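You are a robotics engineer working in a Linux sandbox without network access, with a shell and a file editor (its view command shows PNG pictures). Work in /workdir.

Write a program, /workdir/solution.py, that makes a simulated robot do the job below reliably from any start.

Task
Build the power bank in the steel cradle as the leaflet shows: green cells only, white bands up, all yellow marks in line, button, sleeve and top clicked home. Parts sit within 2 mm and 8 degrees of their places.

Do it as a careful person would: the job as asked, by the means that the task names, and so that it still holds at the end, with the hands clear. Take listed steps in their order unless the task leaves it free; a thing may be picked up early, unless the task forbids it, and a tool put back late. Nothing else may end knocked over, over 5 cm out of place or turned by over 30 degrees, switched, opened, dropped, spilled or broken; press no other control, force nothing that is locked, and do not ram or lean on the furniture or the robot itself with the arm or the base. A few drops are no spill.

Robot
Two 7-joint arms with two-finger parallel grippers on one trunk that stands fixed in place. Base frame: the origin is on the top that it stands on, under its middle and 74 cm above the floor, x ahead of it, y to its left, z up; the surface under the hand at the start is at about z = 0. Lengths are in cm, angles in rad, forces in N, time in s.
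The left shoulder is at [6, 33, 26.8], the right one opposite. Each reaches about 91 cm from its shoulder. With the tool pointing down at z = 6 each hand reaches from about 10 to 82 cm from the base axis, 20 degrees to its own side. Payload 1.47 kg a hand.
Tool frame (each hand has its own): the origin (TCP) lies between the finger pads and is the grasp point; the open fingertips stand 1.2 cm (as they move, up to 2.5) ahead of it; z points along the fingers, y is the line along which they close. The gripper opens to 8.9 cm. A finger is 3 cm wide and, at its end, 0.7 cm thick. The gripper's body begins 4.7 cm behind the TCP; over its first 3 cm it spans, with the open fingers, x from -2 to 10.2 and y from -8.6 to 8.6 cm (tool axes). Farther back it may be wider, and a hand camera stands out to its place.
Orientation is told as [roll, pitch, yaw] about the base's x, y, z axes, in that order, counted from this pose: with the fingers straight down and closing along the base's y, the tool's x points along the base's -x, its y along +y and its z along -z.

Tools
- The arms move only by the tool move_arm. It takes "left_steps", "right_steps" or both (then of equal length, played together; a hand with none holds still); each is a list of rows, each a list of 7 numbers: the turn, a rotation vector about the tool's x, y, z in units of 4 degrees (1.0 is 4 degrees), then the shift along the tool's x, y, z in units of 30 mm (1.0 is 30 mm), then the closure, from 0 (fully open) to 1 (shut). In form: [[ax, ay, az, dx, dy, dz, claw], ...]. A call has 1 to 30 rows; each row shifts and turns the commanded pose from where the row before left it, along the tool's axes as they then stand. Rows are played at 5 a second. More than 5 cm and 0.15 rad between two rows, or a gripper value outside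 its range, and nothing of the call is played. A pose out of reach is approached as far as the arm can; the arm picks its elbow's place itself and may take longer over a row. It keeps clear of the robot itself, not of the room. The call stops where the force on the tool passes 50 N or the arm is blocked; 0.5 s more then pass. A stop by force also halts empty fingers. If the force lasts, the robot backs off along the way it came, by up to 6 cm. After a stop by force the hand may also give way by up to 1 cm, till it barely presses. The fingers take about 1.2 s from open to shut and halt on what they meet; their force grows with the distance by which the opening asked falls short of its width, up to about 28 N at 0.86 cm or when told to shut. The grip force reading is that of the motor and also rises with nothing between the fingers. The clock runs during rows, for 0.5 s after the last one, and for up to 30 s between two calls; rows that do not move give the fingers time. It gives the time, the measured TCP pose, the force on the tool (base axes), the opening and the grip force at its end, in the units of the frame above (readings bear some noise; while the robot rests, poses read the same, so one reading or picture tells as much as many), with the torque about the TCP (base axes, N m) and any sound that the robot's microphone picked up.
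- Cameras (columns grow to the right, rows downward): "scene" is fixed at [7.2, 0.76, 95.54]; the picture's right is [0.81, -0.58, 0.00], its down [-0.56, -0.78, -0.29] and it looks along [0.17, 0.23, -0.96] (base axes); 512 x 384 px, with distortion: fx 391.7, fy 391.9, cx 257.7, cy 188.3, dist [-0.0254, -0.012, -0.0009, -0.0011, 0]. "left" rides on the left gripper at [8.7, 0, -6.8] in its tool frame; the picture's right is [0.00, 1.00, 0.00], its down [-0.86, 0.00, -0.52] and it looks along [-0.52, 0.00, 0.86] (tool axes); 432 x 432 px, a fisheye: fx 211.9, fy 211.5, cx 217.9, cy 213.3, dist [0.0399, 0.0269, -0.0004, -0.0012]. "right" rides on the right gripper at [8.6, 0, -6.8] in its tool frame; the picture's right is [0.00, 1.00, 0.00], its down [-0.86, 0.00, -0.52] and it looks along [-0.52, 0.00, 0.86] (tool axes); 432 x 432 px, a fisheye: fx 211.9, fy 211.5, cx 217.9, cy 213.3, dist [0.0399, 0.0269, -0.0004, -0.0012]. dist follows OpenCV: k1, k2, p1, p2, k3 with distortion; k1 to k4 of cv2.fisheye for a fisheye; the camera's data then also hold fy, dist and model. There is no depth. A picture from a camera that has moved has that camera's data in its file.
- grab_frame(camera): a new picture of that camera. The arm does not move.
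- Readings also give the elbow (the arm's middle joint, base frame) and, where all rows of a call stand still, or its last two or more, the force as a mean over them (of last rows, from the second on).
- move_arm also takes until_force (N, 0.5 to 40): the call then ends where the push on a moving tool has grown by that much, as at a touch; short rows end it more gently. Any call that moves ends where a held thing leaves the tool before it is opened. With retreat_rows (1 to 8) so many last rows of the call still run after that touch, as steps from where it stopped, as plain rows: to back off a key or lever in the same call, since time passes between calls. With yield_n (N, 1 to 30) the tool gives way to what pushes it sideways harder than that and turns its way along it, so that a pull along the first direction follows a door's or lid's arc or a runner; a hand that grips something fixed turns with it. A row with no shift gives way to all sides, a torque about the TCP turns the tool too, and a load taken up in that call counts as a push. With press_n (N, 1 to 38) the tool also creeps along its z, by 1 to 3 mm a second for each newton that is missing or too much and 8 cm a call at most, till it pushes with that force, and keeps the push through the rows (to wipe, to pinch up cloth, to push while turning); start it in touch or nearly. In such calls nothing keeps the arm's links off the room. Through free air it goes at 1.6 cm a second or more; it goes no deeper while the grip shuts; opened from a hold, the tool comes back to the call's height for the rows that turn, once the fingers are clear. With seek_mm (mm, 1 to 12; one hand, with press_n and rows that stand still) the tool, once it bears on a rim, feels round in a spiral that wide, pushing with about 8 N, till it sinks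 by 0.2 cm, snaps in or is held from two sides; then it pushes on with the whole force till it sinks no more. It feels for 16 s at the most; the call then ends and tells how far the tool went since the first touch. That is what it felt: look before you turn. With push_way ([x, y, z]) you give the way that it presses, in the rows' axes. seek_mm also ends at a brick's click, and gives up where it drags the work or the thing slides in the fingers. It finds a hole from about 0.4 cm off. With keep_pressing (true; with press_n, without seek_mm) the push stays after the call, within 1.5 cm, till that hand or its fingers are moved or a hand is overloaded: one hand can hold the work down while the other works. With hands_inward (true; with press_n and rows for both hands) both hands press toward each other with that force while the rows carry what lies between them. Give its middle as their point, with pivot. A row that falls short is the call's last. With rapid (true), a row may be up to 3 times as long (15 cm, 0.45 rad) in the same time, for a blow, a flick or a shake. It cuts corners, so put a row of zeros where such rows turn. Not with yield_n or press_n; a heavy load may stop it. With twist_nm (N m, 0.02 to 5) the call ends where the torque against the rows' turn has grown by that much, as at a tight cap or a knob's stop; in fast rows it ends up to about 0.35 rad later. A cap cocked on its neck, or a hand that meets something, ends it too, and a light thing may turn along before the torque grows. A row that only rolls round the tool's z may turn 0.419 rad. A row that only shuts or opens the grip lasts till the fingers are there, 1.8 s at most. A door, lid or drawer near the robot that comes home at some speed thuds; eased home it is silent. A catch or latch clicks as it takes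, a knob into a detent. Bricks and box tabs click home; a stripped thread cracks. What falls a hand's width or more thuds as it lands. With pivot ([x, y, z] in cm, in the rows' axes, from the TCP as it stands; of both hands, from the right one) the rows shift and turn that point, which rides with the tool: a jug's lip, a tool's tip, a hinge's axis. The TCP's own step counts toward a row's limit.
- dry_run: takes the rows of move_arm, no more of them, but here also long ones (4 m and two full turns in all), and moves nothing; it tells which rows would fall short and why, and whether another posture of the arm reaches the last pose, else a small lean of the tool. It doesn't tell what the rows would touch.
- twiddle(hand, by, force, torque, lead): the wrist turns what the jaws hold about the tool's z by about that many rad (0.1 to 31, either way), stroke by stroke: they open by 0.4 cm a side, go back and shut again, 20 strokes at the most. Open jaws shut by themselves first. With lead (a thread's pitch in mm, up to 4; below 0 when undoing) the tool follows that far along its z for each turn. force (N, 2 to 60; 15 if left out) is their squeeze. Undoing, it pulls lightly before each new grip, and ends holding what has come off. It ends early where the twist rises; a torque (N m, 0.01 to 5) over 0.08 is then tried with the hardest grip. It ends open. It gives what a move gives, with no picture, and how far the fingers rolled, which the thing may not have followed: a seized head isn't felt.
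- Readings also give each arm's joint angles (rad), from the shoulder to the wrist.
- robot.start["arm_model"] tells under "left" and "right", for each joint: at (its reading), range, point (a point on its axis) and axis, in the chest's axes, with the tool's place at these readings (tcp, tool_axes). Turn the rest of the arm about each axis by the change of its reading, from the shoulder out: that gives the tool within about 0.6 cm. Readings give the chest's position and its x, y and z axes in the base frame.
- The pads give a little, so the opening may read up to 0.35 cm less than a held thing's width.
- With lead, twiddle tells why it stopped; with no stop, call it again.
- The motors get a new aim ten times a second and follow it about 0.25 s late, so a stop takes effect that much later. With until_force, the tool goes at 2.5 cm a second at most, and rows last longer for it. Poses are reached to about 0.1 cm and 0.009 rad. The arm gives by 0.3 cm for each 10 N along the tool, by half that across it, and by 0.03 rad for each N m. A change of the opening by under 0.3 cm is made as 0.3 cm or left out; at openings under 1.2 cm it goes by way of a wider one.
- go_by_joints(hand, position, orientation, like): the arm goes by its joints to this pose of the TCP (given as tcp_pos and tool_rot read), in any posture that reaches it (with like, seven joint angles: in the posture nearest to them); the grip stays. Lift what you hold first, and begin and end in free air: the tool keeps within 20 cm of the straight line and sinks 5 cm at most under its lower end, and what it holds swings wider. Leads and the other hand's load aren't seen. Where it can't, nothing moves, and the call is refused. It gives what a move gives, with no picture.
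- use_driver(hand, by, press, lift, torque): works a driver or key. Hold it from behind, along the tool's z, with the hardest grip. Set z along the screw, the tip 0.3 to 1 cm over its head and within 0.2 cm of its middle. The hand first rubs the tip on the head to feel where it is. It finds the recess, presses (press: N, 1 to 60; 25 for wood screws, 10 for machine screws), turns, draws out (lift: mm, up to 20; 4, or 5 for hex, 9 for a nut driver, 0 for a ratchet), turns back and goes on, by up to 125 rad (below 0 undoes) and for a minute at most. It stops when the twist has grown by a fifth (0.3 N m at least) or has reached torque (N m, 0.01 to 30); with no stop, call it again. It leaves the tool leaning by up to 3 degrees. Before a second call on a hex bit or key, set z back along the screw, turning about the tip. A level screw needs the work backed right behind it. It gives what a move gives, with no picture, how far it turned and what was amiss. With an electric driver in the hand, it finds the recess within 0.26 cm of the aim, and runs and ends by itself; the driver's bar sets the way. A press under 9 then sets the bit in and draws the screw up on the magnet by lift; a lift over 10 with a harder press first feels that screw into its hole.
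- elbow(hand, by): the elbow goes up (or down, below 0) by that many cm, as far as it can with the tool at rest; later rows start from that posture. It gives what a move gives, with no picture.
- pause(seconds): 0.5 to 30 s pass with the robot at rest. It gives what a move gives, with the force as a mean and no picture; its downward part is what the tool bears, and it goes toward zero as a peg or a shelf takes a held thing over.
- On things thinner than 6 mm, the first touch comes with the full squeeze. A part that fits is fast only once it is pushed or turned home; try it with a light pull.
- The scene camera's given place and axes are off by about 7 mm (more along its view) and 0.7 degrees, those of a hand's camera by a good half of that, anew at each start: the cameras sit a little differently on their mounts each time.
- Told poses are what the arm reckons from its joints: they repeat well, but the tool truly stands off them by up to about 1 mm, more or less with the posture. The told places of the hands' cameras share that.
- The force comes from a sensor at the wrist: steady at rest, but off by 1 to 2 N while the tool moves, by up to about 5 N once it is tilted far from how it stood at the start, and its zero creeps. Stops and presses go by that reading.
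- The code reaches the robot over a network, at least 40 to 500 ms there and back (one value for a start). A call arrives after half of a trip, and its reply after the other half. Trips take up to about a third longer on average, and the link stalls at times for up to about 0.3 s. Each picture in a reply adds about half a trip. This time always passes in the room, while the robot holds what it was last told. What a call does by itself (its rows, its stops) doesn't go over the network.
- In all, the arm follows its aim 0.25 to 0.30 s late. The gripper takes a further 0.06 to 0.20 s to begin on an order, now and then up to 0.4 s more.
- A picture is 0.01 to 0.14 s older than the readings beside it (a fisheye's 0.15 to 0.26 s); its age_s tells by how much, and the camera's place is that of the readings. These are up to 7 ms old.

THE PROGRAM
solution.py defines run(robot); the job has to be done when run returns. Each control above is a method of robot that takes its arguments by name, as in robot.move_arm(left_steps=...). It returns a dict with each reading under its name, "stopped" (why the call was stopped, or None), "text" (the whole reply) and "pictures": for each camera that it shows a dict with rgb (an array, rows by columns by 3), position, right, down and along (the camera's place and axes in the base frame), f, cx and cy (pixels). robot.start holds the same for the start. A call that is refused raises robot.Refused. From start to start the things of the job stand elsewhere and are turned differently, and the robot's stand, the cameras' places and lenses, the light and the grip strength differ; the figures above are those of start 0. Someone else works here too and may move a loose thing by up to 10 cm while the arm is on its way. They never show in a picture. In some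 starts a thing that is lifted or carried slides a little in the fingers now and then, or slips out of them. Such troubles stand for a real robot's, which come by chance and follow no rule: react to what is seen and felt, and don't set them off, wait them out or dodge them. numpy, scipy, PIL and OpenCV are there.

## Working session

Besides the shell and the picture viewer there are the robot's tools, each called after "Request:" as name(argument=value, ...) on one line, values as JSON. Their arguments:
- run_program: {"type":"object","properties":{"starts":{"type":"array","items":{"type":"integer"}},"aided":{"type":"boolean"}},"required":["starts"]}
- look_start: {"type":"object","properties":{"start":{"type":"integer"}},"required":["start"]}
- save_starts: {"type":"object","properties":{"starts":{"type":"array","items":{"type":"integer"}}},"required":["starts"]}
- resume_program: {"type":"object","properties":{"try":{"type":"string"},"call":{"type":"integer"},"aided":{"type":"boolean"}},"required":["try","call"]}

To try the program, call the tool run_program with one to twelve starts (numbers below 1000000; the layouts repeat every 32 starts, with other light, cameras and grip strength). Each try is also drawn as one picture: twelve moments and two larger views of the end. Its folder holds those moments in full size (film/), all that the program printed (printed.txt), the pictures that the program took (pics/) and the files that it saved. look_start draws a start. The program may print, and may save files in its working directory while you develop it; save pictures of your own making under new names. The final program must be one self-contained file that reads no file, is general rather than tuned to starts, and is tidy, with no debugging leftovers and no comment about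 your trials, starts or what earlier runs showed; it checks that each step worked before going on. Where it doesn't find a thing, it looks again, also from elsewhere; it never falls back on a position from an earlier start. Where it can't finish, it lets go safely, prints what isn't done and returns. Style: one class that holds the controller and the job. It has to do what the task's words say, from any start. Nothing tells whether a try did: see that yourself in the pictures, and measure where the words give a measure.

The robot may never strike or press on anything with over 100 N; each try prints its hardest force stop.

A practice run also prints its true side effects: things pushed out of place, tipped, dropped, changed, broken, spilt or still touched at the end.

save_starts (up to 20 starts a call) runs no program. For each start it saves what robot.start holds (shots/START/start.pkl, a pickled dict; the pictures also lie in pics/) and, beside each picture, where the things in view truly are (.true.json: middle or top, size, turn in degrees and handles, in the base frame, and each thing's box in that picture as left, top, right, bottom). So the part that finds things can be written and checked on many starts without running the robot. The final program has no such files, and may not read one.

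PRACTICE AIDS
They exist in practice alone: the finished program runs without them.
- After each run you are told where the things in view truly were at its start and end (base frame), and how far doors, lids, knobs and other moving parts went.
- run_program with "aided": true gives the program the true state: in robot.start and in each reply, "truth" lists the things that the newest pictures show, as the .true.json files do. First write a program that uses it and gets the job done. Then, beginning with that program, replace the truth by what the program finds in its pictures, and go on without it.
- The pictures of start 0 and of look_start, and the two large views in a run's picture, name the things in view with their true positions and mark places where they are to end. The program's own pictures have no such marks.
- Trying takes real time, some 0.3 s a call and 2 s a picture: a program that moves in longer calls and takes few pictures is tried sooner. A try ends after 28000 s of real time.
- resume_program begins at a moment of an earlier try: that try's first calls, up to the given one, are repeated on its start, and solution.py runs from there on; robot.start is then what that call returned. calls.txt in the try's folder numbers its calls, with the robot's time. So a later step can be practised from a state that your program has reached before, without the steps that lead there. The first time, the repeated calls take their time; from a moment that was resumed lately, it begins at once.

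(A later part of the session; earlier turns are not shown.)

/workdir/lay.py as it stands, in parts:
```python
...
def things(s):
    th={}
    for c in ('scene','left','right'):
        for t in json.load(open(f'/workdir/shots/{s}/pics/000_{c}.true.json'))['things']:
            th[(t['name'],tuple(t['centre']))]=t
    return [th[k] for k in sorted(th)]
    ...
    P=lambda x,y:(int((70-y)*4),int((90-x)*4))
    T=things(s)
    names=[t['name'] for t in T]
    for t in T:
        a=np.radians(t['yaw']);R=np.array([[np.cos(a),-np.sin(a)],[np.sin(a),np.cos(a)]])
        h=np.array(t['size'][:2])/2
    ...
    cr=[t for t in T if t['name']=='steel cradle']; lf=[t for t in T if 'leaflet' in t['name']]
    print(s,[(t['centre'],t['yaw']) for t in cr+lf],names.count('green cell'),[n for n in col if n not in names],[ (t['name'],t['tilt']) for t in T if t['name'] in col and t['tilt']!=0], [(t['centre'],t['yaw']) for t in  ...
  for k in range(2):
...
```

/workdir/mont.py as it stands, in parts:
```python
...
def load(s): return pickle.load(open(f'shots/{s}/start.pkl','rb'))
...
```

```bash
cd /workdir; python3 - <<'EOF'
import json
from lay import things
for s in (24,6,9):
  for t in things(s): print(s,t)
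EOF
sed -i "s/a=np.radians(t\['yaw'\])/a=np.radians(t.get('yaw',0))/; s/and t\['tilt'\]!=0/and t.get('tilt',0)!=0/;s/t\['yaw'\])/t.get('yaw'))/g" lay.py; python3 lay.py | tail -9
```

```text
24 {'name': 'bench meter', 'centre': [46.1, -13.5, 4.0], 'size': [11.6, 11.0, 8.0], 'yaw': -90.0, 'tilt': 0, 'foot_top_z': [0.0, 8.0], 'box': [69, 161, 157, 238]}
24 {'name': 'black cell shell', 'centre': [22.1, 36.5, 1.8], 'size': [5.0, 5.0, 3.6], 'yaw': -169.0, 'tilt': 0, 'foot_top_z': [0.0, 3.6], 'box': [375, 43, 433, 101]}
24 {'name': 'black top cap', 'centre': [21.6, 47.2, 0.6], 'size': [5.0, 5.0, 1.1], 'yaw': 121.0, 'tilt': 0, 'foot_top_z': [0.0, 1.1], 'box': [418, 57, 456, 108]}
24 {'name': 'blue charge board', 'centre': [3.1, 20.1, 0.8], 'size': [3.8, 3.8, 1.5], 'yaw': 176.0, 'tilt': 0, 'foot_top_z': [0.0, 1.5]}
24 {'name': 'green cell', 'centre': [17.7, 16.2, 3.3], 'size': [1.8, 1.8, 6.5], 'yaw': -78.0, 'tilt': 0, 'foot_top_z': [0.0, 6.5], 'box': [285, -3, 326, 33]}
24 {'name': 'green cell', 'centre': [37.3, 15.1, 3.3], 'size': [1.8, 1.8, 6.5], 'yaw': -163.0, 'tilt': 0, 'foot_top_z': [0.0, 6.5], 'box': [276, 135, 300, 157]}
24 {'name': 'green cell', 'centre': [40.9, 20.7, 3.3], 'size': [1.8, 1.8, 6.5], 'yaw': -102.0, 'tilt': 0, 'foot_top_z': [0.0, 6.5], 'box': [304, 158, 329, 181]}
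24 {'name': 'green cell', 'centre': [41.7, 33.9, 3.3], 'size': [1.8, 1.8, 6.5], 'yaw': 160.0, 'tilt': 0, 'foot_top_z': [0.0, 6.5], 'box': [362, 166, 390, 189]}
24 {'name': 'orange button', 'centre': [20.8, 19.6, 0.6], 'size': [1.2, 1.2, 1.1], 'yaw': -83.0, 'tilt': 0, 'foot_top_z': [0.0, 1.1], 'box': [311, 38, 323, 49]}
24 {'name': 'rusty cell', 'centre': [33.4, 9.0, 3.8], 'size': [1.8, 1.8, 6.5], 'yaw': -90.0, 'tilt': 0, 'foot_top_z': [0.5, 7.0], 'box': [242, 111, 260, 128]}
24 {'name': 'short yellow lead', 'centre': [23.5, -3.0, 0.3], 'corners': [[31.7, -8.6, 0.6], [31.7, 2.6, 0.6], [18.9, 0.7, 0.2], [18.2, -6.1, 0.2]], 'top_z': 0.6, 'box': [124, 13, 210, 111]}
24 {'name': 'teal sleeve', 'centre': [38.6, 46.9, 2.7], 'size': [5.0, 5.0, 5.4], 'yaw': -134.0, 'tilt': 0, 'foot_top_z': [0.0, 5.4], 'box': [402, 144, 443, 188]}
24 {'name': 'white contact cap', 'centre': [15.1, 28.3, 0.8], 'size': [4.5, 4.5, 1.6], 'yaw': 0.0, 'tilt': 0, 'foot_top_z': [0.0, 1.6], 'box': [340, -1, 392, 44]}
24 {'name': 'wooden cell stand', 'centre': [29.1, 9.0, 1.1], 'size': [4.0, 21.6, 2.2], 'yaw': -90.0, 'tilt': 0, 'foot_top_z': [0.0, 2.2], 'box': [230, 15, 278, 160]}
24 {'name': 'yellow test plug', 'centre': [34.1, -8.6, 0.6], 'size': [1.1, 1.1, 5.3], 'yaw': -90.0, 'tilt': 90, 'foot_top_z': [0.0, 1.1], 'box': [132, 108, 145, 141]}
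24 {'name': 'yellow test plug', 'centre': [34.1, 2.6, 0.6], 'size': [1.1, 1.1, 5.3], 'yaw': -90.0, 'tilt': 90, 'foot_top_z': [0.0, 1.1], 'box': [201, 104, 210, 137]}
6 {'name': 'bench meter', 'centre': [46.1, 6.5, 4.0], 'size': [11.6, 11.0, 8.0], 'yaw': -90.0, 'tilt': 0, 'foot_top_z': [0.0, 8.0], 'box': [174, 153, 245, 218]}
6 {'name': 'bench supply', 'centre': [46.1, -7.0, 4.0], 'size': [11.6, 11.0, 8.0], 'yaw': -90.0, 'tilt': 0, 'foot_top_z': [0.0, 8.0], 'box': [103, 153, 178, 218]}
6 {'name': 'black cell shell', 'centre': [36.5, 59.4, 1.8], 'size': [5.0, 5.0, 3.6], 'yaw': -22.0, 'tilt': 0, 'foot_top_z': [0.0, 3.6], 'box': [407, 137, 440, 169]}
6 {'name': 'black top cap', 'centre': [18.2, 44.0, 0.6], 'size': [5.0, 5.0, 1.1], 'yaw': -115.0, 'tilt': 0, 'foot_top_z': [0.0, 1.1], 'box': [372, 39, 413, 84]}
6 {'name': 'blue charge board', 'centre': [12.7, 52.3, 0.8], 'size': [3.8, 3.8, 1.5], 'yaw': 99.0, 'tilt': 0, 'foot_top_z': [0.0, 1.5], 'box': [406, 31, 438, 65]}
6 {'name': 'blue test plug', 'centre': [34.1, -4.6, 0.6], 'size': [1.1, 1.1, 5.3], 'yaw': -90.0, 'tilt': 90, 'foot_top_z': [0.0, 1.1], 'box': [148, 108, 158, 136]}
6 {'name': 'blue test plug', 'centre': [34.1, 6.6, 0.6], 'size': [1.1, 1.1, 5.3], 'yaw': -90.0, 'tilt': 90, 'foot_top_z': [0.0, 1.1], 'box': [207, 106, 215, 134]}
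6 {'name': 'green cell', 'centre': [25.5, 20.1, 3.3], 'size': [1.8, 1.8, 6.5], 'yaw': 113.0, 'tilt': 0, 'foot_top_z': [0.0, 6.5], 'box': [277, 67, 301, 84]}
6 {'name': 'green cell', 'centre': [39.6, 38.7, 3.3], 'size': [1.8, 1.8, 6.5], 'yaw': 134.0, 'tilt': 0, 'foot_top_z': [0.0, 6.5], 'box': [351, 150, 375, 169]}
6 {'name': 'green cell', 'centre': [41.1, 19.6, 3.3], 'size': [1.8, 1.8, 6.5], 'yaw': 54.0, 'tilt': 0, 'foot_top_z': [0.0, 6.5], 'box': [270, 150, 288, 170]}
6 {'name': 'green cell', 'centre': [42.3, 50.5, 3.3], 'size': [1.8, 1.8, 6.5], 'yaw': -77.0, 'tilt': 0, 'foot_top_z': [0.0, 6.5], 'box': [386, 165, 410, 184]}
6 {'name': 'orange button', 'centre': [20.1, 35.0, 0.6], 'size': [1.2, 1.2, 1.1], 'yaw': -10.0, 'tilt': 0, 'foot_top_z': [0.0, 1.1], 'box': [352, 57, 362, 66]}
6 {'name': 'teal sleeve', 'centre': [25.7, 69.8, 2.7], 'size': [5.0, 5.0, 5.4], 'yaw': -103.0, 'tilt': 0, 'foot_top_z': [0.0, 5.4], 'box': [440, 97, 474, 136]}
6 {'name': 'white contact cap', 'centre': [20.5, 59.1, 0.8], 'size': [4.5, 4.5, 1.6], 'yaw': 169.0, 'tilt': 0, 'foot_top_z': [0.0, 1.6], 'box': [420, 70, 451, 106]}
6 {'name': 'wiring chart', 'centre': [62.0, -7.0, 14.0], 'size': [42.0, 15.5, 27.9], 'yaw': -90.0, 'tilt': 0, 'foot_top_z': [0.0, 27.9], 'box': [29, 213, 258, 355]}
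6 {'name': 'yellow test plug', 'centre': [34.1, 11.4, 0.6], 'size': [1.1, 1.1, 5.3], 'yaw': -90.0, 'tilt': 90, 'foot_top_z': [0.0, 1.1], 'box': [233, 106, 240, 134]}
9 {'name': 'bench meter', 'centre': [37.2, -6.8, 4.0], 'size': [11.6, 11.0, 8.0], 'yaw': -135.0, 'tilt': 0, 'foot_top_z': [0.0, 8.0], 'box': [296, 146, 391, 256]}
9 {'name': 'bench supply', 'centre': [27.6, -16.3, 4.0], 'size': [11.6, 11.0, 8.0], 'yaw': -135.0, 'tilt': 0, 'foot_top_z': [0.0, 8.0], 'box': [230, 59, 367, 202]}
9 {'name': 'black cell shell', 'centre': [40.9, 51.1, 1.8], 'size': [5.0, 5.0, 3.6], 'yaw': 90.0, 'tilt': 0, 'foot_top_z': [0.0, 3.6], 'box': [475, 206, 480, 221]}
9 {'name': 'black top cap', 'centre': [55.5, 56.9, 0.6], 'size': [5.0, 5.0, 1.1], 'yaw': 170.0, 'tilt': 0, 'foot_top_z': [0.0, 1.1], 'box': [461, 240, 477, 257]}
9 {'name': 'blue charge board', 'centre': [61.1, 22.9, 0.8], 'size': [3.8, 3.8, 1.5], 'yaw': 132.0, 'tilt': 0, 'foot_top_z': [0.0, 1.5], 'box': [388, 265, 402, 280]}
9 {'name': 'blue test plug', 'centre': [20.9, -6.2, 0.6], 'size': [1.1, 1.1, 5.3], 'yaw': -135.0, 'tilt': 90, 'foot_top_z': [0.0, 1.1], 'box': [337, 73, 374, 108]}
9 {'name': 'green cell', 'centre': [24.9, 38.0, 3.3], 'size': [1.8, 1.8, 6.5], 'yaw': -24.0, 'tilt': 0, 'foot_top_z': [0.0, 6.5]}
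9 {'name': 'green cell', 'centre': [50.3, 23.0, 3.3], 'size': [1.8, 1.8, 6.5], 'yaw': -94.0, 'tilt': 0, 'foot_top_z': [0.0, 6.5], 'box': [410, 237, 434, 263]}
9 {'name': 'green cell', 'centre': [55.4, 44.5, 3.3], 'size': [1.8, 1.8, 6.5], 'yaw': -37.0, 'tilt': 0, 'foot_top_z': [0.0, 6.5], 'box': [445, 245, 467, 270]}
9 {'name': 'green cell', 'centre': [66.2, 25.0, 3.3], 'size': [1.8, 1.8, 6.5], 'yaw': -139.0, 'tilt': 0, 'foot_top_z': [0.0, 6.5], 'box': [387, 279, 410, 306]}
9 {'name': 'orange button', 'centre': [28.5, 32.3, 0.6], 'size': [1.2, 1.2, 1.1], 'yaw': -129.0, 'tilt': 0, 'foot_top_z': [0.0, 1.1], 'box': [469, 160, 477, 168]}
9 {'name': 'phone tester', 'centre': [18.1, -25.9, 4.7], 'size': [11.6, 11.0, 9.3], 'yaw': -135.0, 'tilt': 0, 'foot_top_z': [0.0, 9.3], 'box': [130, -29, 311, 124]}
9 {'name': 'red test plug', 'centre': [17.5, -9.6, 0.6], 'size': [1.1, 1.1, 5.3], 'yaw': -135.0, 'tilt': 90, 'foot_top_z': [0.0, 1.1], 'box': [318, 45, 358, 82]}
9 {'name': 'teal sleeve', 'centre': [45.2, 35.4, 2.7], 'size': [5.0, 5.0, 5.4], 'yaw': 9.0, 'tilt': 0, 'foot_top_z': [0.0, 5.4], 'box': [440, 214, 473, 246]}
9 {'name': 'white contact cap', 'centre': [64.7, 37.6, 0.8], 'size': [4.5, 4.5, 1.6], 'yaw': -179.0, 'tilt': 0, 'foot_top_z': [0.0, 1.6], 'box': [413, 269, 431, 284]}
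9 {'name': 'wiring chart', 'centre': [38.9, -27.6, 14.0], 'size': [42.0, 15.5, 27.9], 'yaw': -135.0, 'tilt': 0, 'foot_top_z': [0.0, 27.9], 'box': [-33, 65, 306, 382]}
15 [([56.3, 31.4, 1.2], -135.0)] 4 [] [] [([44.1, 18.1, 3.8], -135.0)]
16 [] 4 ['steel cradle', 'wooden cell stand', 'rusty cell'] [] []
17 [] 4 ['steel cradle', 'wooden cell stand', 'rusty cell'] [] []
18 [] 4 ['steel cradle'] [] [([33.4, 19.0, 3.8], -90.0)]
19 [] 4 ['steel cradle', 'rusty cell'] [] []
20 [] 4 ['steel cradle', 'wooden cell stand', 'rusty cell'] [] []
21 [([32.6, 27.0, 1.2], -90.0), ([58.0, 21.5, 13.3], -90.0)] 4 ['wooden cell stand'] [] [([33.4, 9.0, 3.8], -90.0)]
22 [([56.3, 31.4, 1.2], -135.0)] 4 [] [] [([44.1, 18.1, 3.8], -135.0)]
23 [] 4 ['steel cradle', 'wooden cell stand', 'rusty cell'] [] []Traceback (most recent call last):
  File "/workdir/lay.py", line 18, in <module>
    h=np.array(t['size'][:2])/2
               ~^^^^^^^^
KeyError: 'size'
```

```bash
cd /workdir; sed -i "s/    T=things(s)/    T=[t for t in things(s) if 'size' in t]/" lay.py; python3 lay.py | tail -9
```

```text
23 [] 4 ['steel cradle', 'wooden cell stand', 'rusty cell'] [] []
24 [] 4 ['steel cradle'] [] [([33.4, 9.0, 3.8], -90.0)]
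25 [([56.3, 31.4, 1.2], -135.0)] 4 ['orange button', 'wooden cell stand', 'rusty cell'] [] []
26 [] 4 ['steel cradle', 'wooden cell stand', 'rusty cell'] [] []
27 [] 4 ['steel cradle', 'wooden cell stand', 'rusty cell'] [] []
28 [] 4 ['orange button', 'steel cradle', 'wooden cell stand', 'rusty cell'] [] []
29 [([56.3, 31.4, 1.2], -135.0)] 4 ['wooden cell stand', 'rusty cell'] [] []
30 [([22.6, 27.0, 1.2], -90.0), ([47.6, 28.9, 13.3], -89.0)] 4 ['wooden cell stand'] [] [([23.4, 9.0, 3.8], -90.0)]
31 [] 4 ['steel cradle', 'wooden cell stand', 'rusty cell'] [] []
```

View /workdir/v/lay0.png

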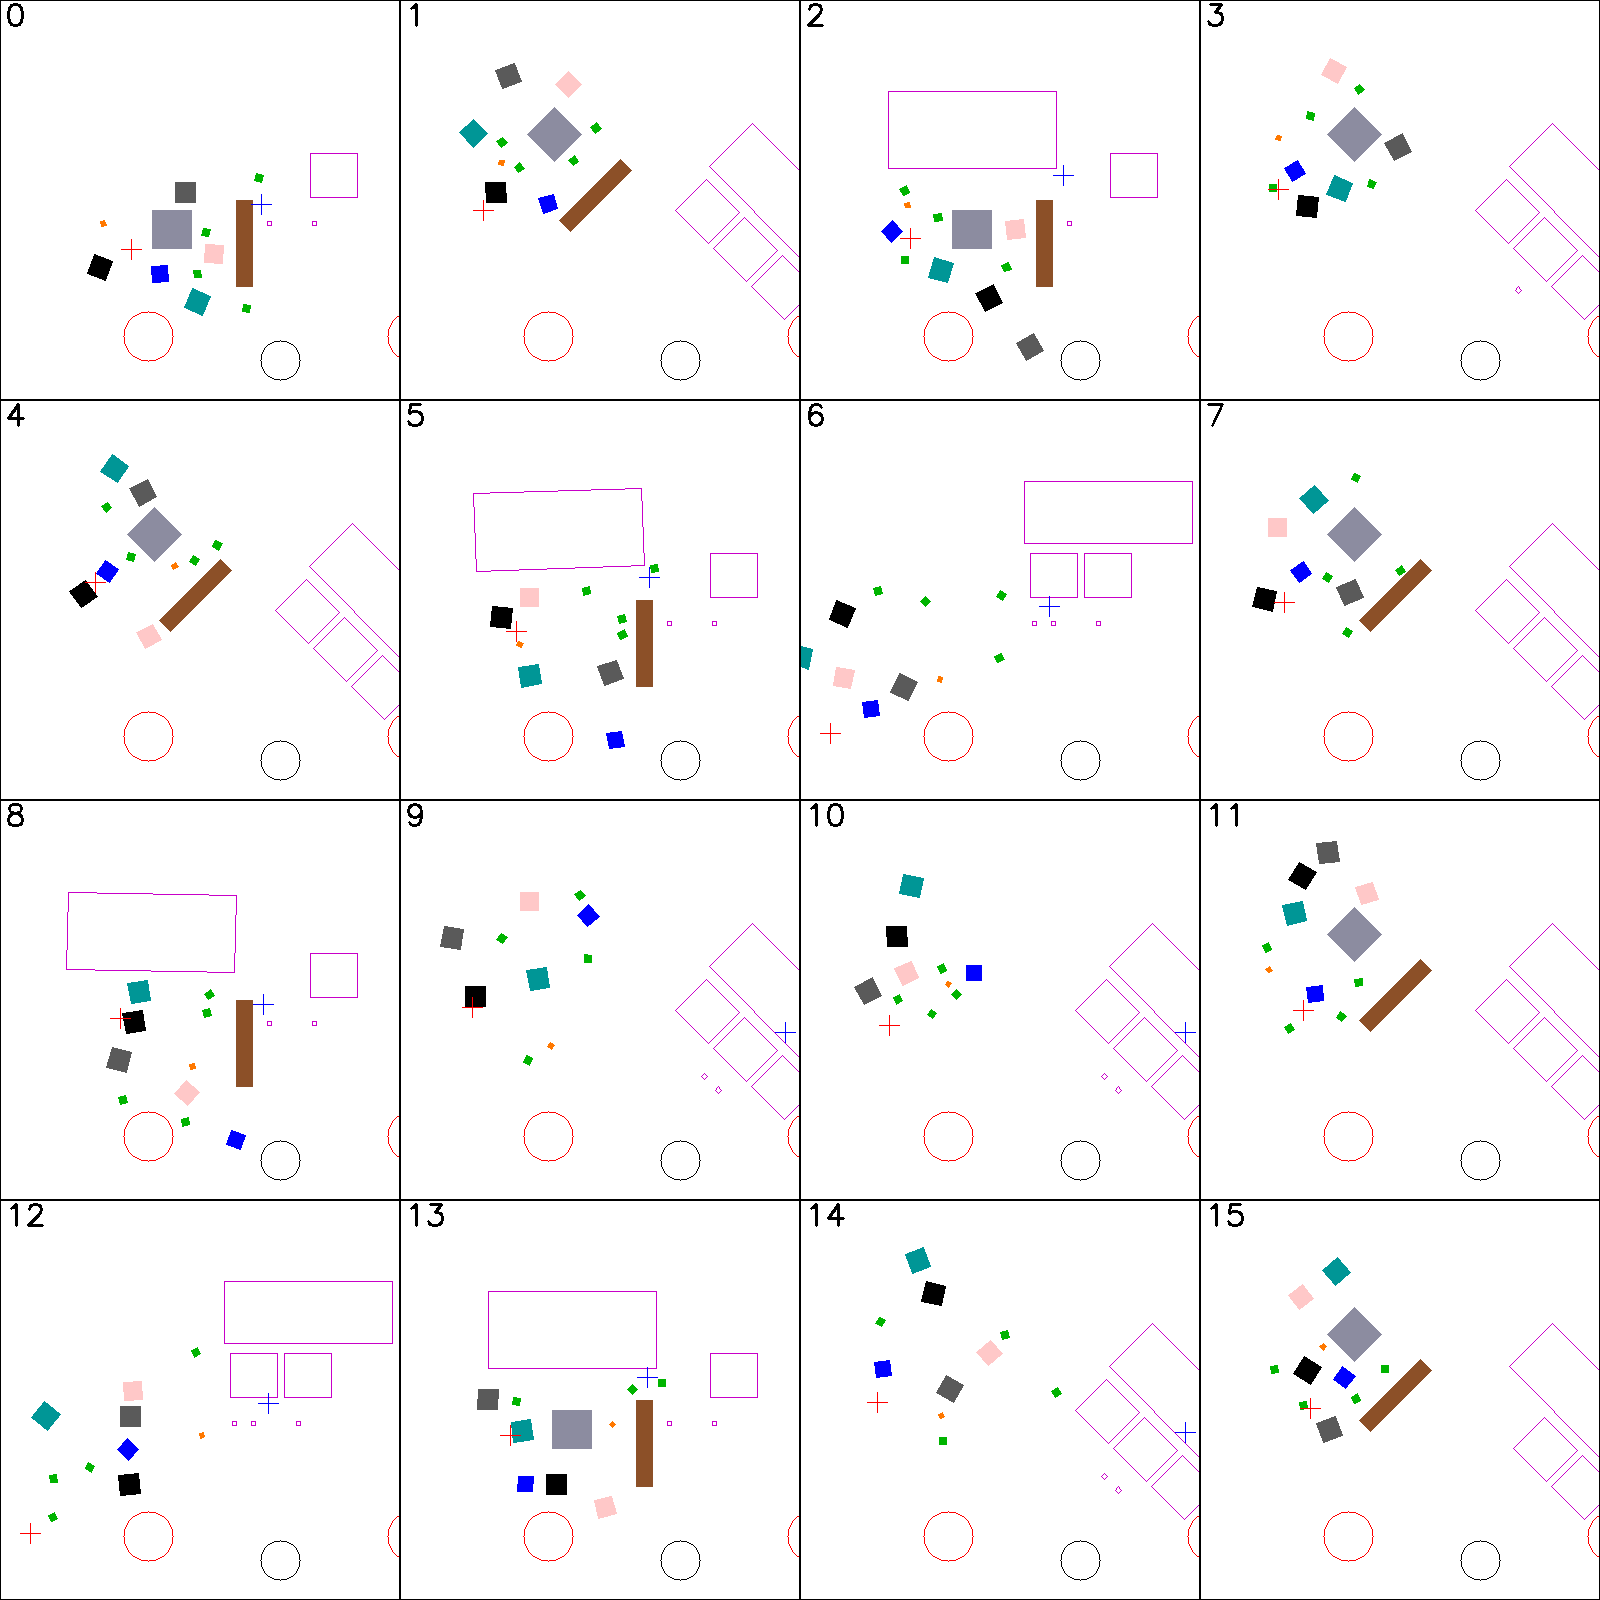

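View /workdir/v/lay1.png

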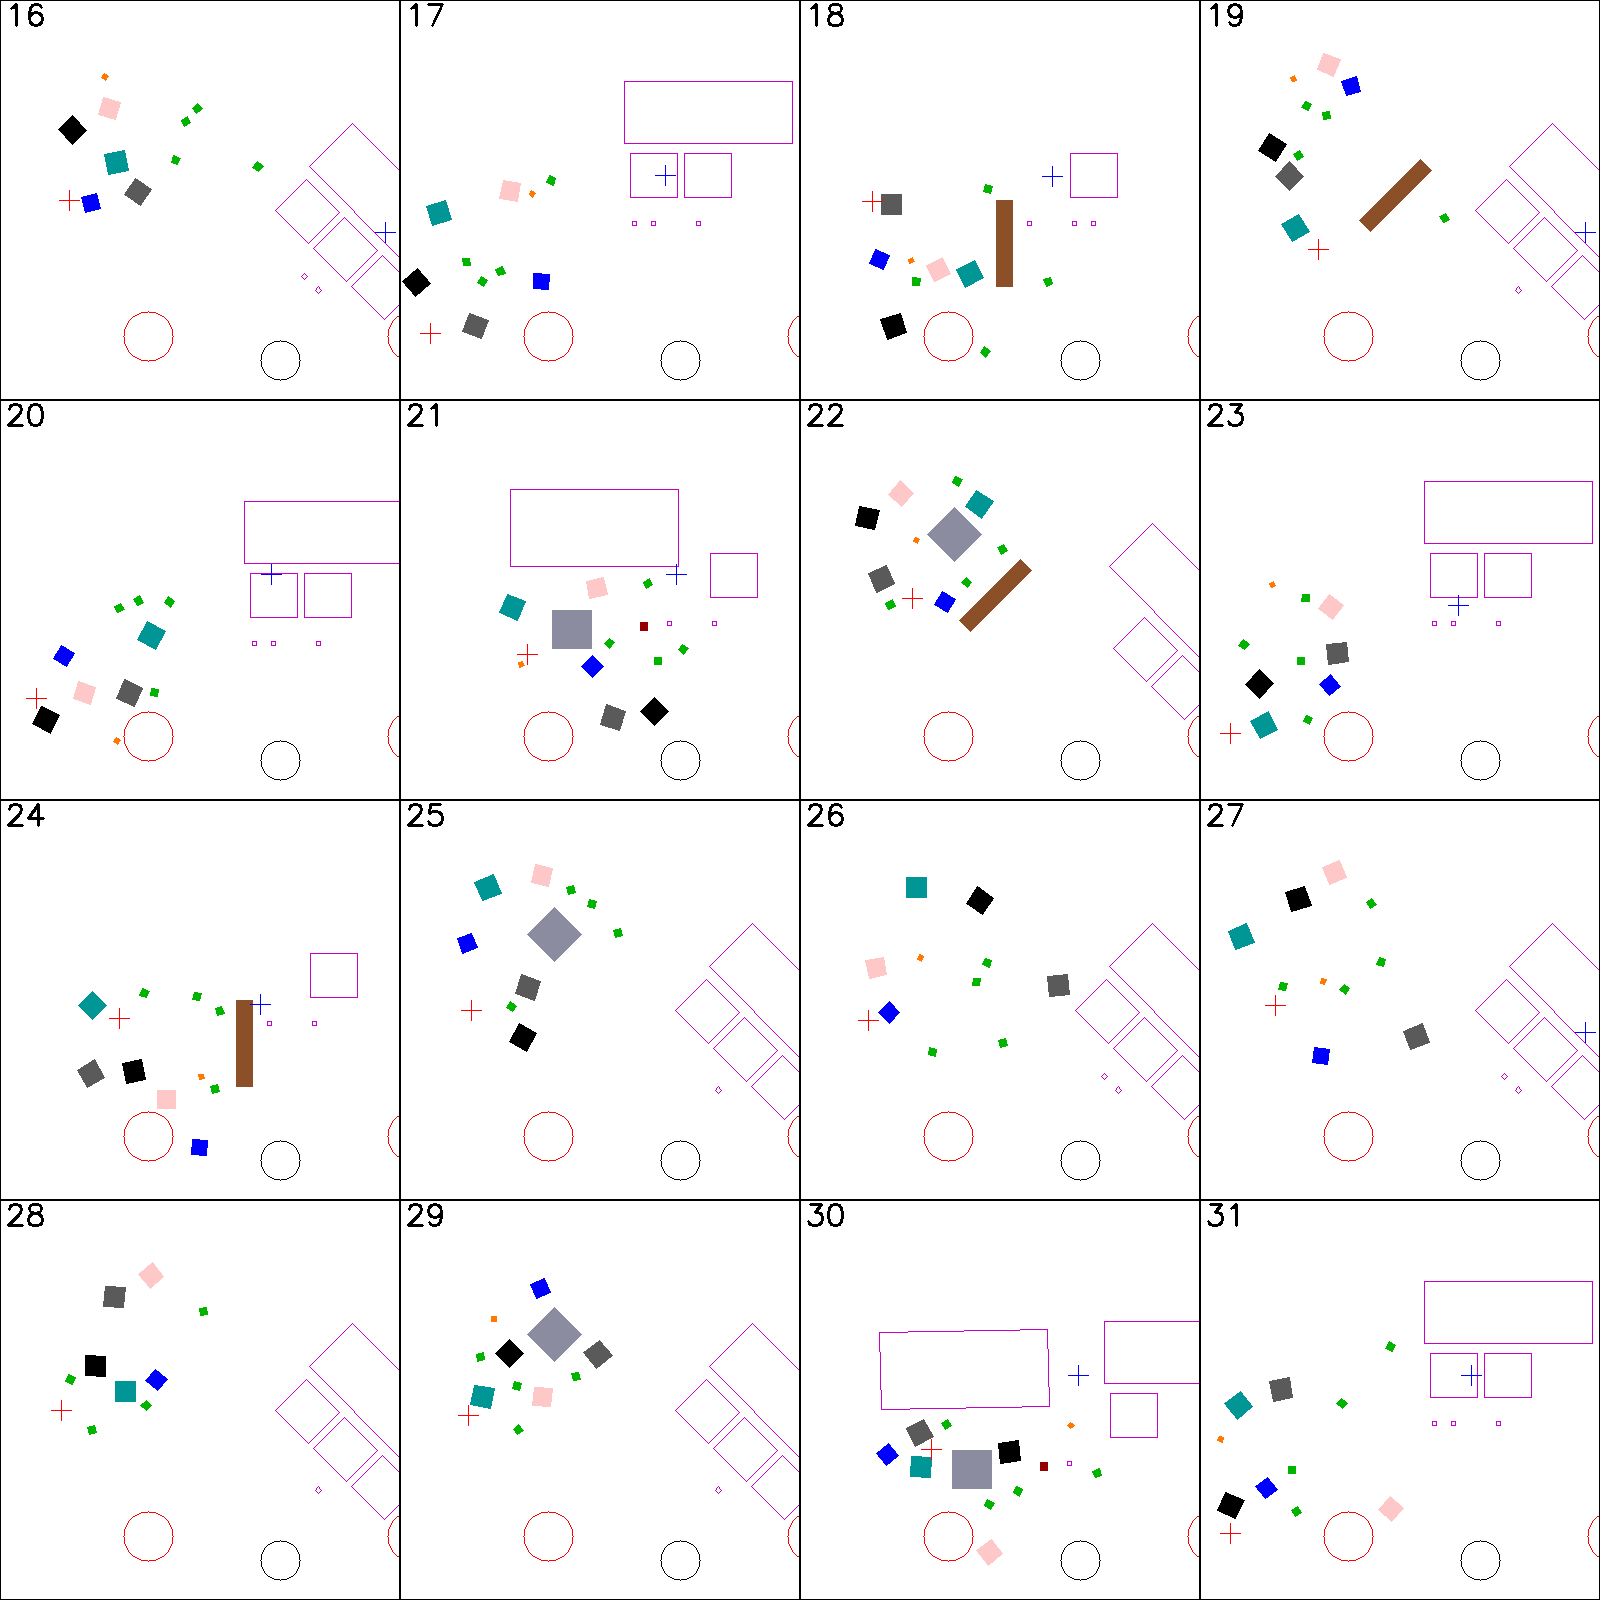

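```bash
cd /workdir; cat > lib.py <<'EOF'
import numpy as np, cv2, pickle
from scipy.spatial.transform import Rotation as Rot
R0=np.diag([-1.,1.,-1.])
def rpy2R(r): return Rot.from_euler('xyz',r).as_matrix()@R0
def R2rpy(R): return Rot.from_matrix(R@R0).as_euler('xyz')
def down(yaw,pitch=0.,roll=0.): return rpy2R([roll,pitch,yaw])
class Bot:
    def __init__(s,robot):
        s.r=robot; s.last=robot.start; s.claw={'left':0.,'right':0.}; s.log=[]
    def pose(s,h):
        return np.array(s.last[h+'_tcp_pos'],float),rpy2R(s.last[h+'_tool_rot'])
    def rows(s,h,way,step=3.,turn=.13,claw=None):
        p,R=s.pose(h); out=[]
        if claw is not None: s.claw[h]=claw
        for q,Q in way:
            q=np.array(q,float)
            rv=Rot.from_matrix(R.T@Q).as_rotvec()
            n=max(1,int(np.ceil(max(np.linalg.norm(q-p)/step,np.linalg.norm(rv)/turn))))
            d=(q-p)/n; dR=Rot.from_rotvec(rv/n).as_matrix()
            for i in range(n):
                out.append([*(np.degrees(rv/n)/4),*(R.T@d/3),s.claw[h]]); R=R@dR
            p=q
        return [[float(x) for x in r] for r in out]
    def call(s,name,**k):
        s.last=getattr(s.r,name)(**k); s.log.append((name,k,s.last)); return s.last
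    def move(s,h,way,step=3.,turn=.13,claw=None,hold=0,**k):
        rows=s.rows(h,way,step,turn,claw)+[[0]*6+[s.claw[h]]]*hold
        for i in range(0,len(rows),30):
            r=s.call('move_arm',**{h+'_steps':rows[i:i+30]},**k)
            if r['stopped']: print('STOP',r['stopped']); break
        p,R=s.pose(h)
        print(h,'t',r['t'],'err',np.round(p-way[-1][0],2),np.round(Rot.from_matrix(R.T@way[-1][1]).as_rotvec(),3),'F',r[h+'_ft_force'],'open',r[h+'_opening'],'J',r[h+'_joint angles'],list(r.get('pictures',{})))
        return r
    def save(s,name='log.pkl'):
        pickle.dump([('start',{},s.r.start)]+s.log,open(name,'wb'))
EOF
cat > solution.py <<'EOF'
import numpy as np, cv2, pickle
EOF
cat lib.py > solution.py; cat >> solution.py <<'EOF'
def run(robot):
    b=Bot(robot)
    print(robot.start.get('truth'))
    r=b.move('right',[((35,-20,34),down(0))]); print(r['text'])
    r=b.call('grab_frame',camera='left'); print(r['text'], r.keys())
    for y in (38,27,16):
        r=b.move('left',[((42,y,27),down(0,-0.5))],hold=1)
        r=b.call('grab_frame',camera='left')
    for y in (16,27,38):
        r=b.move('left',[((40,y,16),down(0,-0.45))],hold=1)
        r=b.call('grab_frame',camera='left')
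    for x,y in ((36,27),(43,23.6),(29,16.5),(25,30),(26,45),(36,44)):
        r=b.move('left',[((x,y,10),down(0))],hold=1)
        r=b.call('grab_frame',camera='left')
    print(robot.dry_run(left_steps=b.rows('left',[((14.5,20.6,4),down(0))])))
    b.save()
EOF
```

```text
(no output)
```

Request:
run_program(starts=[0], aided=true)

```text
start 0: the program crashed; ended at 4 s after 2 calls; force stops 0; side effects: none; picture: runs/003_start0/film.png
truly, at the start (base frame, cm): black cell shell middle [23.2, 45.0, 1.8], turned 160.0 degrees; green cell middle [31.9, 18.5, 3.3], turned -103.0 degrees; green cell middle [12.8, 8.4, 3.3], turned 173.0 degrees; green cell middle [45.5, 5.2, 3.3], turned 73.0 degrees; green cell middle [21.5, 20.6, 3.3], turned -174.0 degrees; white contact cap middle [26.5, 16.5, 0.8], turned -95.0 degrees; blue charge board middle [21.5, 30.0, 0.8], turned -176.0 degrees; orange button middle [34.1, 44.2, 0.6], turned -165.0 degrees; teal sleeve middle [14.5, 20.6, 2.7], turned 66.0 degrees; black top cap middle [41.9, 23.6, 0.6], turned -91.0 degrees; rusty cell middle [33.4, 9.0, 3.8], turned -90.0 degrees; steel cradle middle [32.6, 27.0, 1.2], turned -90.0 degrees; yellow test plug middle [34.1, 2.6, 0.6], turned -90.0 degrees; wooden cell stand middle [29.1, 9.0, 1.1], turned -90.0 degrees; bench meter middle [46.1, -13.5, 4.0], turned -90.0 degrees; yellow test plug middle [34.1, -8.6, 0.6], turned -90.0 degrees
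truly, at the end (base frame, cm): black cell shell middle [23.2, 45.0, 1.8], turned 160.0 degrees; green cell middle [31.9, 18.5, 3.3], turned -103.0 degrees; green cell middle [12.8, 8.4, 3.3], turned 173.0 degrees; green cell middle [45.5, 5.2, 3.3], turned 73.0 degrees; green cell middle [21.5, 20.6, 3.3], turned -174.0 degrees; white contact cap middle [26.5, 16.5, 0.8], turned -95.0 degrees; blue charge board middle [21.5, 30.0, 0.8], turned -176.0 degrees; orange button middle [34.1, 44.2, 0.6], turned -165.0 degrees; teal sleeve middle [14.5, 20.6, 2.7], turned 66.0 degrees; black top cap middle [41.9, 23.6, 0.6], turned -91.0 degrees; bench meter middle [46.1, -13.5, 4.0], turned -90.0 degrees; bench supply middle [46.1, -27.0, 4.0], turned -90.0 degrees; blue test plug middle [34.1, -24.6, 0.6], turned -90.0 degrees; blue test plug middle [34.1, -13.4, 0.6], turned -90.0 degrees; steel cradle middle [32.6, 27.0, 1.2], turned -90.0 degrees; red test plug middle [34.1, -29.4, 0.6], turned -90.0 degrees
ty cell', 'centre': [33.4, 9.0, 3.8], 'size': [1.8, 1.8, 6.5], 'yaw': -90.0, 'tilt': 0, 'foot_top_z': [0.5, 7.0]}, {'name': 'steel cradle', 'centre': [32.6, 27.0, 1.2], 'size': [9.6, 9.6, 2.4], 'yaw': -90.0, 'tilt': 0, 'foot_top_z': [0.0, 2.4]}, {'name': 'yellow test plug', 'centre': [34.1, 2.6, 0.6], 'size': [1.1, 1.1, 5.3], 'yaw': -90.0, 'tilt': 90, 'foot_top_z': [0.0, 1.1]}, {'name': 'wooden cell stand', 'centre': [29.1, 9.0, 1.1], 'size': [4.0, 21.6, 2.2], 'yaw': -90.0, 'tilt': 0, 'foot_top_z': [0.0, 2.2]}, {'name': 'bench meter', 'centre': [46.1, -13.5, 4.0], 'size': [11.6, 11.0, 8.0], 'yaw': -90.0, 'tilt': 0, 'foot_top_z': [0.0, 8.0]}, {'name': 'yellow test plug', 'centre': [34.1, -8.6, 0.6], 'size': [1.1, 1.1, 5.3], 'yaw': -90.0, 'tilt': 90, 'foot_top_z': [0.0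, 1.1]}]
right t 2.8 err [-0.05 -0.03 -0.05] [0.002 0.    0.   ] F [0.1, 0.1, 0.2] open 8.88 J [0.602, -0.553, -0.134, 2.224, -0.068, 1.466, -2.646] []
t: 2.8
left_tcp_pos: [27.53, 37.22, 33.16]
left_tool_rot: [-0.004, -0.005, -0.002]
left_ft_force: [0.0, 0.0, 0.0]
left_wrist_torque: [0.0, -0.01, 0.0]
left_opening: 8.88
left_grip_force: 0.0
left_joint angles: [-0.862, -1.002, 0.358, 2.429, 0.305, 1.677, 2.508]
left_elbow: [-6.9, 15.1, 46.69]
right_tcp_pos: [34.95, -20.03, 33.95]
right_tool_rot: [0.002, 0.0, 0.0]
right_ft_force: [0.1, 0.1, 0.2]
right_wrist_torque: [-0.01, 0.02, 0.0]
right_opening: 8.88
right_grip_force: 0.0
right_joint angles: [0.602, -0.553, -0.134, 2.224, -0.068, 1.466, -2.646]
right_elbow: [-2.71, -39.8, 54.49]
right joints allow a turn about the tool's z of: [6.283, -1.745]
chest position: [-0.0, -0.01, 26.83]
chest axes: [[1.0, 0.0, 0.0], [0.0, 1.0, 0.0], [0.0, 0.0, 1.0]]
taken dict_keys(['stopped', 'text', 'taken', 'truth', 'pictures'])
Traceback (most recent call last):
  File "solution.py", line 42, in run
    r=b.move('left',[((42,y,27),down(0,-0.5))],hold=1)
  File "solution.py", line 27, in move
    rows=s.rows(h,way,step,turn,claw)+[[0]*6+[s.claw[h]]]*hold
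         ~~~~~~^^^^^^^^^^^^^^^^^^^^^^
  File "solution.py", line 13, in rows
    p,R=s.pose(h); out=[]
        ~~~~~~^^^
  File "solution.py", line 11, in pose
    return np.array(s.last[h+'_tcp_pos'],float),rpy2R(s.last[h+'_tool_rot'])
                    ~~~~~~^^^^^^^^^^^^^^
KeyError: 'left_tcp_pos'
```

```bash
cd /workdir; sed -i "s/s.last=getattr(s.r,name)(\*\*k); s.log.append((name,k,s.last)); return s.last/r=getattr(s.r,name)(**k); s.last={**s.last,**r}; s.log.append((name,k,s.last)); return r/" lib.py solution.py; grep -n "def call" -A2 solution.py
```

```text
24:    def call(s,name,**k):
25-        r=getattr(s.r,name)(**k); s.last={**s.last,**r}; s.log.append((name,k,s.last)); return r
26-    def move(s,h,way,step=3.,turn=.13,claw=None,hold=0,**k):
```

Request:
run_program(starts=[0], aided=true)

```text
start 0: the program ran to its end; ended at 40 s after 27 calls; force stops 0; side effects: none; picture: runs/004_start0/film.png
truly, at the start (base frame, cm): black cell shell middle [23.2, 45.0, 1.8], turned 160.0 degrees; green cell middle [31.9, 18.5, 3.3], turned -103.0 degrees; green cell middle [12.8, 8.4, 3.3], turned 173.0 degrees; green cell middle [45.5, 5.2, 3.3], turned 73.0 degrees; green cell middle [21.5, 20.6, 3.3], turned -174.0 degrees; white contact cap middle [26.5, 16.5, 0.8], turned -95.0 degrees; blue charge board middle [21.5, 30.0, 0.8], turned -176.0 degrees; orange button middle [34.1, 44.2, 0.6], turned -165.0 degrees; teal sleeve middle [14.5, 20.6, 2.7], turned 66.0 degrees; black top cap middle [41.9, 23.6, 0.6], turned -91.0 degrees; rusty cell middle [33.4, 9.0, 3.8], turned -90.0 degrees; steel cradle middle [32.6, 27.0, 1.2], turned -90.0 degrees; yellow test plug middle [34.1, 2.6, 0.6], turned -90.0 degrees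; wooden cell stand middle [29.1, 9.0, 1.1], turned -90.0 degrees; bench meter middle [46.1, -13.5, 4.0], turned -90.0 degrees; yellow test plug middle [34.1, -8.6, 0.6], turned -90.0 degrees
truly, at the end (base frame, cm): black cell shell middle [23.2, 45.0, 1.8], turned 160.0 degrees; green cell middle [31.9, 18.5, 3.3], turned -103.0 degrees; green cell middle [12.8, 8.4, 3.3], turned 173.0 degrees; green cell middle [45.5, 5.2, 3.3], turned 73.0 degrees; green cell middle [21.5, 20.6, 3.3], turned -174.0 degrees; white contact cap middle [26.5, 16.5, 0.8], turned -95.0 degrees; blue charge board middle [21.5, 30.0, 0.8], turned -176.0 degrees; orange button middle [34.1, 44.2, 0.6], turned -165.0 degrees; teal sleeve middle [14.5, 20.6, 2.7], turned 66.0 degrees; black top cap middle [41.9, 23.6, 0.6], turned -91.0 degrees; steel cradle middle [32.6, 27.0, 1.2], turned -90.0 degrees; power bank leaflet middle [58.6, 25.5, 13.3], turned -90.0 degrees; bench meter middle [46.1, -13.5, 4.0], turned -90.0 degrees; bench supply middle [46.1, -27.0, 4.0], turned -90.0 degrees; blue test plug middle [34.1, -24.6, 0.6], turned -90.0 degrees; blue test plug middle [34.1, -13.4, 0.6], turned -90.0 degrees
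ould fall short: row 6, 7, 8, 9, 10, 11 (row 6: the arm would meet the robot's body; short by 2.7 cm and 0.0 rad; another posture of the arm reaches the last pose)", 'left hand would fall short': "row 6, 7, 8, 9, 10, 11 (row 6: the arm would meet the robot's body; short by 2.7 cm and 0.0 rad; another posture of the arm reaches the last pose)", 'truth': [{'name': 'black cell shell', 'centre': [23.2, 45.0, 1.8], 'size': [5.0, 5.0, 3.6], 'yaw': 160.0, 'tilt': 0, 'foot_top_z': [0.0, 3.6]}, {'name': 'green cell', 'centre': [31.9, 18.5, 3.3], 'size': [1.8, 1.8, 6.5], 'yaw': -103.0, 'tilt': 0, 'foot_top_z': [0.0, 6.5]}, {'name': 'green cell', 'centre': [12.8, 8.4, 3.3], 'size': [1.8, 1.8, 6.5], 'yaw': 173.0, 'tilt': 0, 'foot_top_z': [0.0, 6.5]}, {'name': 'green cell', 'centre': [45.5, 5.2, 3.3], 'size': [1.8, 1.8, 6.5], 'yaw': 73.0, 'tilt': 0, 'foot_top_z': [0.0, 6.5]}, {'name': 'green cell', 'centre': [21.5, 20.6, 3.3], 'size': [1.8, 1.8, 6.5], 'yaw': -174.0, 'tilt': 0, 'foot_top_z': [0.0, 6.5]}, {'name': 'white contact cap', 'centre': [26.5, 16.5, 0.8], 'size': [4.5, 4.5, 1.6], 'yaw': -95.0, 'tilt': 0, 'foot_top_z': [0.0, 1.6]}, {'name': 'blue charge board', 'centre': [21.5, 30.0, 0.8], 'size': [3.8, 3.8, 1.5], 'yaw': -176.0, 'tilt': 0, 'foot_top_z': [0.0, 1.5]}, {'name': 'orange button', 'centre': [34.1, 44.2, 0.6], 'size': [1.2, 1.2, 1.1], 'yaw': -165.0, 'tilt': 0, 'foot_top_z': [0.0, 1.1]}, {'name': 'teal sleeve', 'centre': [14.5, 20.6, 2.7], 'size': [5.0, 5.0, 5.4], 'yaw': 66.0, 'tilt': 0, 'foot_top_z': [0.0, 5.4]}, {'name': 'black top cap', 'centre': [41.9, 23.6, 0.6], 'size': [5.0, 5.0, 1.1], 'yaw': -91.0, 'tilt': 0, 'foot_top_z': [0.0, 1.1]}, {'name': 'steel cradle', 'centre': [32.6, 27.0, 1.2], 'size': [9.6, 9.6, 2.4], 'yaw': -90.0, 'tilt': 0, 'foot_top_z': [0.0, 2.4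]}, {'name': 'power bank leaflet', 'centre': [58.6, 25.5, 13.3], 'size': [42.0, 19.3, 26.5], 'yaw': -90.0, 'tilt': 0, 'foot_top_z': [0.0, 26.5]}, {'name': 'bench meter', 'centre': [46.1, -13.5, 4.0], 'size': [11.6, 11.0, 8.0], 'yaw': -90.0, 'tilt': 0, 'foot_top_z': [0.0, 8.0]}, {'name': 'bench supply', 'centre': [46.1, -27.0, 4.0], 'size': [11.6, 11.0, 8.0], 'yaw': -90.0, 'tilt': 0, 'foot_top_z': [0.0, 8.0]}, {'name': 'blue test plug', 'centre': [34.1, -24.6, 0.6], 'size': [1.1, 1.1, 5.3], 'yaw': -90.0, 'tilt': 90, 'foot_top_z': [0.0, 1.1]}, {'name': 'blue test plug', 'centre': [34.1, -13.4, 0.6], 'size': [1.1, 1.1, 5.3], 'yaw': -90.0, 'tilt': 90, 'foot_top_z': [0.0, 1.1]}], 'pictures': {}}
```

```bash
cd /workdir; ls -R runs/004_start0 | head -80; cat runs/004_start0/calls.txt | head; grep -E "^(left|right) t" runs/004_start0/printed.txt
```

```text
runs/004_start0:
calls.txt
film
film.png
log.pkl
pics
printed.txt
solution.py

runs/004_start0/film:
00_0s.png
01_6s.png
02_6s.png
03_12s.png
04_17s.png
05_17s.png
06_23s.png
07_23s.png
08_29s.png
09_35s.png
10_35s.png
11_40s.png

runs/004_start0/pics:
000_left.json
000_left.png
000_right.json
000_right.png
000_scene.json
000_scene.png
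002_left.json
002_left.png
005_left.json
005_left.png
007_left.json
007_left.png
010_left.json
010_left.png
012_left.json
012_left.png
015_left.json
015_left.png
017_left.json
017_left.png
020_left.json
020_left.png
022_left.json
022_left.png
025_left.json
025_left.png
027_left.json
027_left.png
030_left.json
030_left.png
032_left.json
032_left.png
1 2.8 s move_arm
2 3.4 s grab_frame
3 6.1 s move_arm
4 6.6 s grab_frame
5 8.9 s move_arm
6 9.4 s grab_frame
7 11.7 s move_arm
8 12.3 s grab_frame
9 14.5 s move_arm
10 15.0 s grab_frame
right t 2.8 err [-0.03 -0.07 -0.05] [0.002 0.    0.   ] F [-0.2, 0.1, 0.1] open 8.88 J [0.602, -0.553, -0.134, 2.224, -0.068, 1.468, -2.646] []
left t 6.1 err [-0.07  0.09 -0.06] [ 0.002 -0.001 -0.002] F [0.0, 0.0, -0.1] open 8.88 J [-0.791, -0.883, 0.529, 2.698, 0.756, 0.876, 2.414] []
left t 8.9 err [ 0.07 -0.13  0.07] [ 0.001  0.001 -0.002] F [0.1, 0.1, -0.2] open 8.88 J [-0.658, -1.03, 0.737, 2.677, 0.829, 0.927, 2.709] []
left t 11.7 err [0.   0.   0.04] [ 0.001  0.001 -0.003] F [0.1, 0.2, -0.2] open 8.88 J [-0.616, -1.084, 0.949, 2.548, 0.89, 0.974, 2.969] []
left t 14.5 err [-0.01  0.03 -0.04] [ 0.    -0.003  0.006] F [0.0, -0.1, 0.0] open 8.88 J [-0.579, -1.018, 1.223, 2.724, 1.133, 0.761, 2.932] []
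left t 17.3 err [-0.06 -0.01  0.01] [0.    0.002 0.   ] F [0.1, 0.1, -0.1] open 8.88 J [-0.632, -0.963, 1.002, 2.878, 1.131, 0.714, 2.599] []
left t 20.1 err [ 0.08 -0.03 -0.06] [-0.003  0.001 -0.002] F [0.1, 0.0, 0.0] open 8.88 J [-0.826, -0.777, 0.77, 2.889, 1.066, 0.642, 2.218] []
left t 23.1 err [-0.02 -0.03  0.05] [-0.    -0.002  0.006] F [0.2, 0.0, -0.2] open 8.88 J [-0.89, -0.724, 1.143, 2.73, 0.829, 0.958, 2.717] []
left t 25.7 err [ 0.08 -0.03  0.01] [ 0.    -0.002 -0.005] F [0.2, 0.2, -0.3] open 8.88 J [-1.215, -0.579, 1.456, 2.482, 0.766, 0.901, 2.815] []
left t 29.0 err [-0.03  0.05 -0.06] [0.    0.005 0.004] F [0.2, 0.1, -0.2] open 8.88 J [-0.45, -0.915, 1.145, 2.793, 0.951, 1.087, 3.053] []
left t 31.5 err [ 1.91 -6.66 -0.01] [0. 0. 0.] F [0.1, 0.2, -0.1] open 8.88 J [-0.389, -1.033, 0.96, 2.958, 0.883, 1.143, 2.916] []
left t 35.5 err [ 0.08  0.01 -0.02] [ 0.004 -0.     0.002] F [0.0, 0.3, -0.2] open 8.88 J [-0.881, -0.717, 0.428, 3.005, 0.372, 0.841, 2.34] []
left t 38.3 err [ 0.07 -0.04  0.07] [-0.004  0.002 -0.   ] F [0.1, 0.3, -0.1] open 8.88 J [-0.941, -0.346, 0.623, 2.737, 0.312, 0.714, 2.555] []
```

View /workdir/runs/004_start0/film.png

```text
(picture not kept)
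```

```bash
cd /workdir; cat > cam.py <<'EOF'
import numpy as np, cv2, pickle, json
def project(c,P):
    P=np.asarray(P,float); d=P-np.asarray(c['position'])
    x=d@np.asarray(c['right']);y=d@np.asarray(c['down']);z=d@np.asarray(c['along'])
    k=c['dist']
    if c['model']=='fisheye':
        r=np.hypot(x,y)+1e-12; th=np.arctan2(r,z); t2=th*th
        s=th*(1+t2*(k[0]+t2*(k[1]+t2*(k[2]+t2*k[3]))))/r
        return np.stack([c['f']*x*s+c['cx'],c['fy']*y*s+c['cy']],-1)
    x=x/z;y=y/z;r2=x*x+y*y;g=1+r2*(k[0]+r2*(k[1]+r2*k[4]))
    return np.stack([c['f']*(x*g+2*k[2]*x*y+k[3]*(r2+2*x*x))+c['cx'],c['fy']*(y*g+k[2]*(r2+2*y*y)+2*k[3]*x*y)+c['cy']],-1)
def ortho(c,o,u,v,nu,nv,res):
    a=(np.arange(nu)-(nu-1)/2)*res;b=(np.arange(nv)-(nv-1)/2)*res
    P=np.asarray(o,float)+a[None,:,None]*np.asarray(u,float)+b[:,None,None]*np.asarray(v,float)
    uv=project(c,P).astype(np.float32)
    return cv2.remap(c['rgb'],uv[...,0],uv[...,1],cv2.INTER_CUBIC)
def pics(run):
    L=pickle.load(open(f'runs/{run}/log.pkl','rb'))
    return [(r['pictures'][k['camera']],r) for n,k,r in L if n=='grab_frame']
EOF
python3 - <<'EOF'
from cam import *
P=pics('004_start0')
ims=[cv2.resize(p['rgb'][::-1,::-1],None,fx=1.5,fy=1.5,interpolation=cv2.INTER_CUBIC) for p,_ in P[1:7]]
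cv2.imwrite('v/a.png',np.vstack([np.hstack(ims[:3]),np.hstack(ims[3:])])[...,::-1])
ims=[cv2.resize(p['rgb'][::-1,::-1],None,fx=1.5,fy=1.5,interpolation=cv2.INTER_CUBIC) for p,_ in P[7:13]]
cv2.imwrite('v/b.png',np.vstack([np.hstack(ims[:3]),np.hstack(ims[3:])])[...,::-1])
EOF
```

```text
(no output)
```

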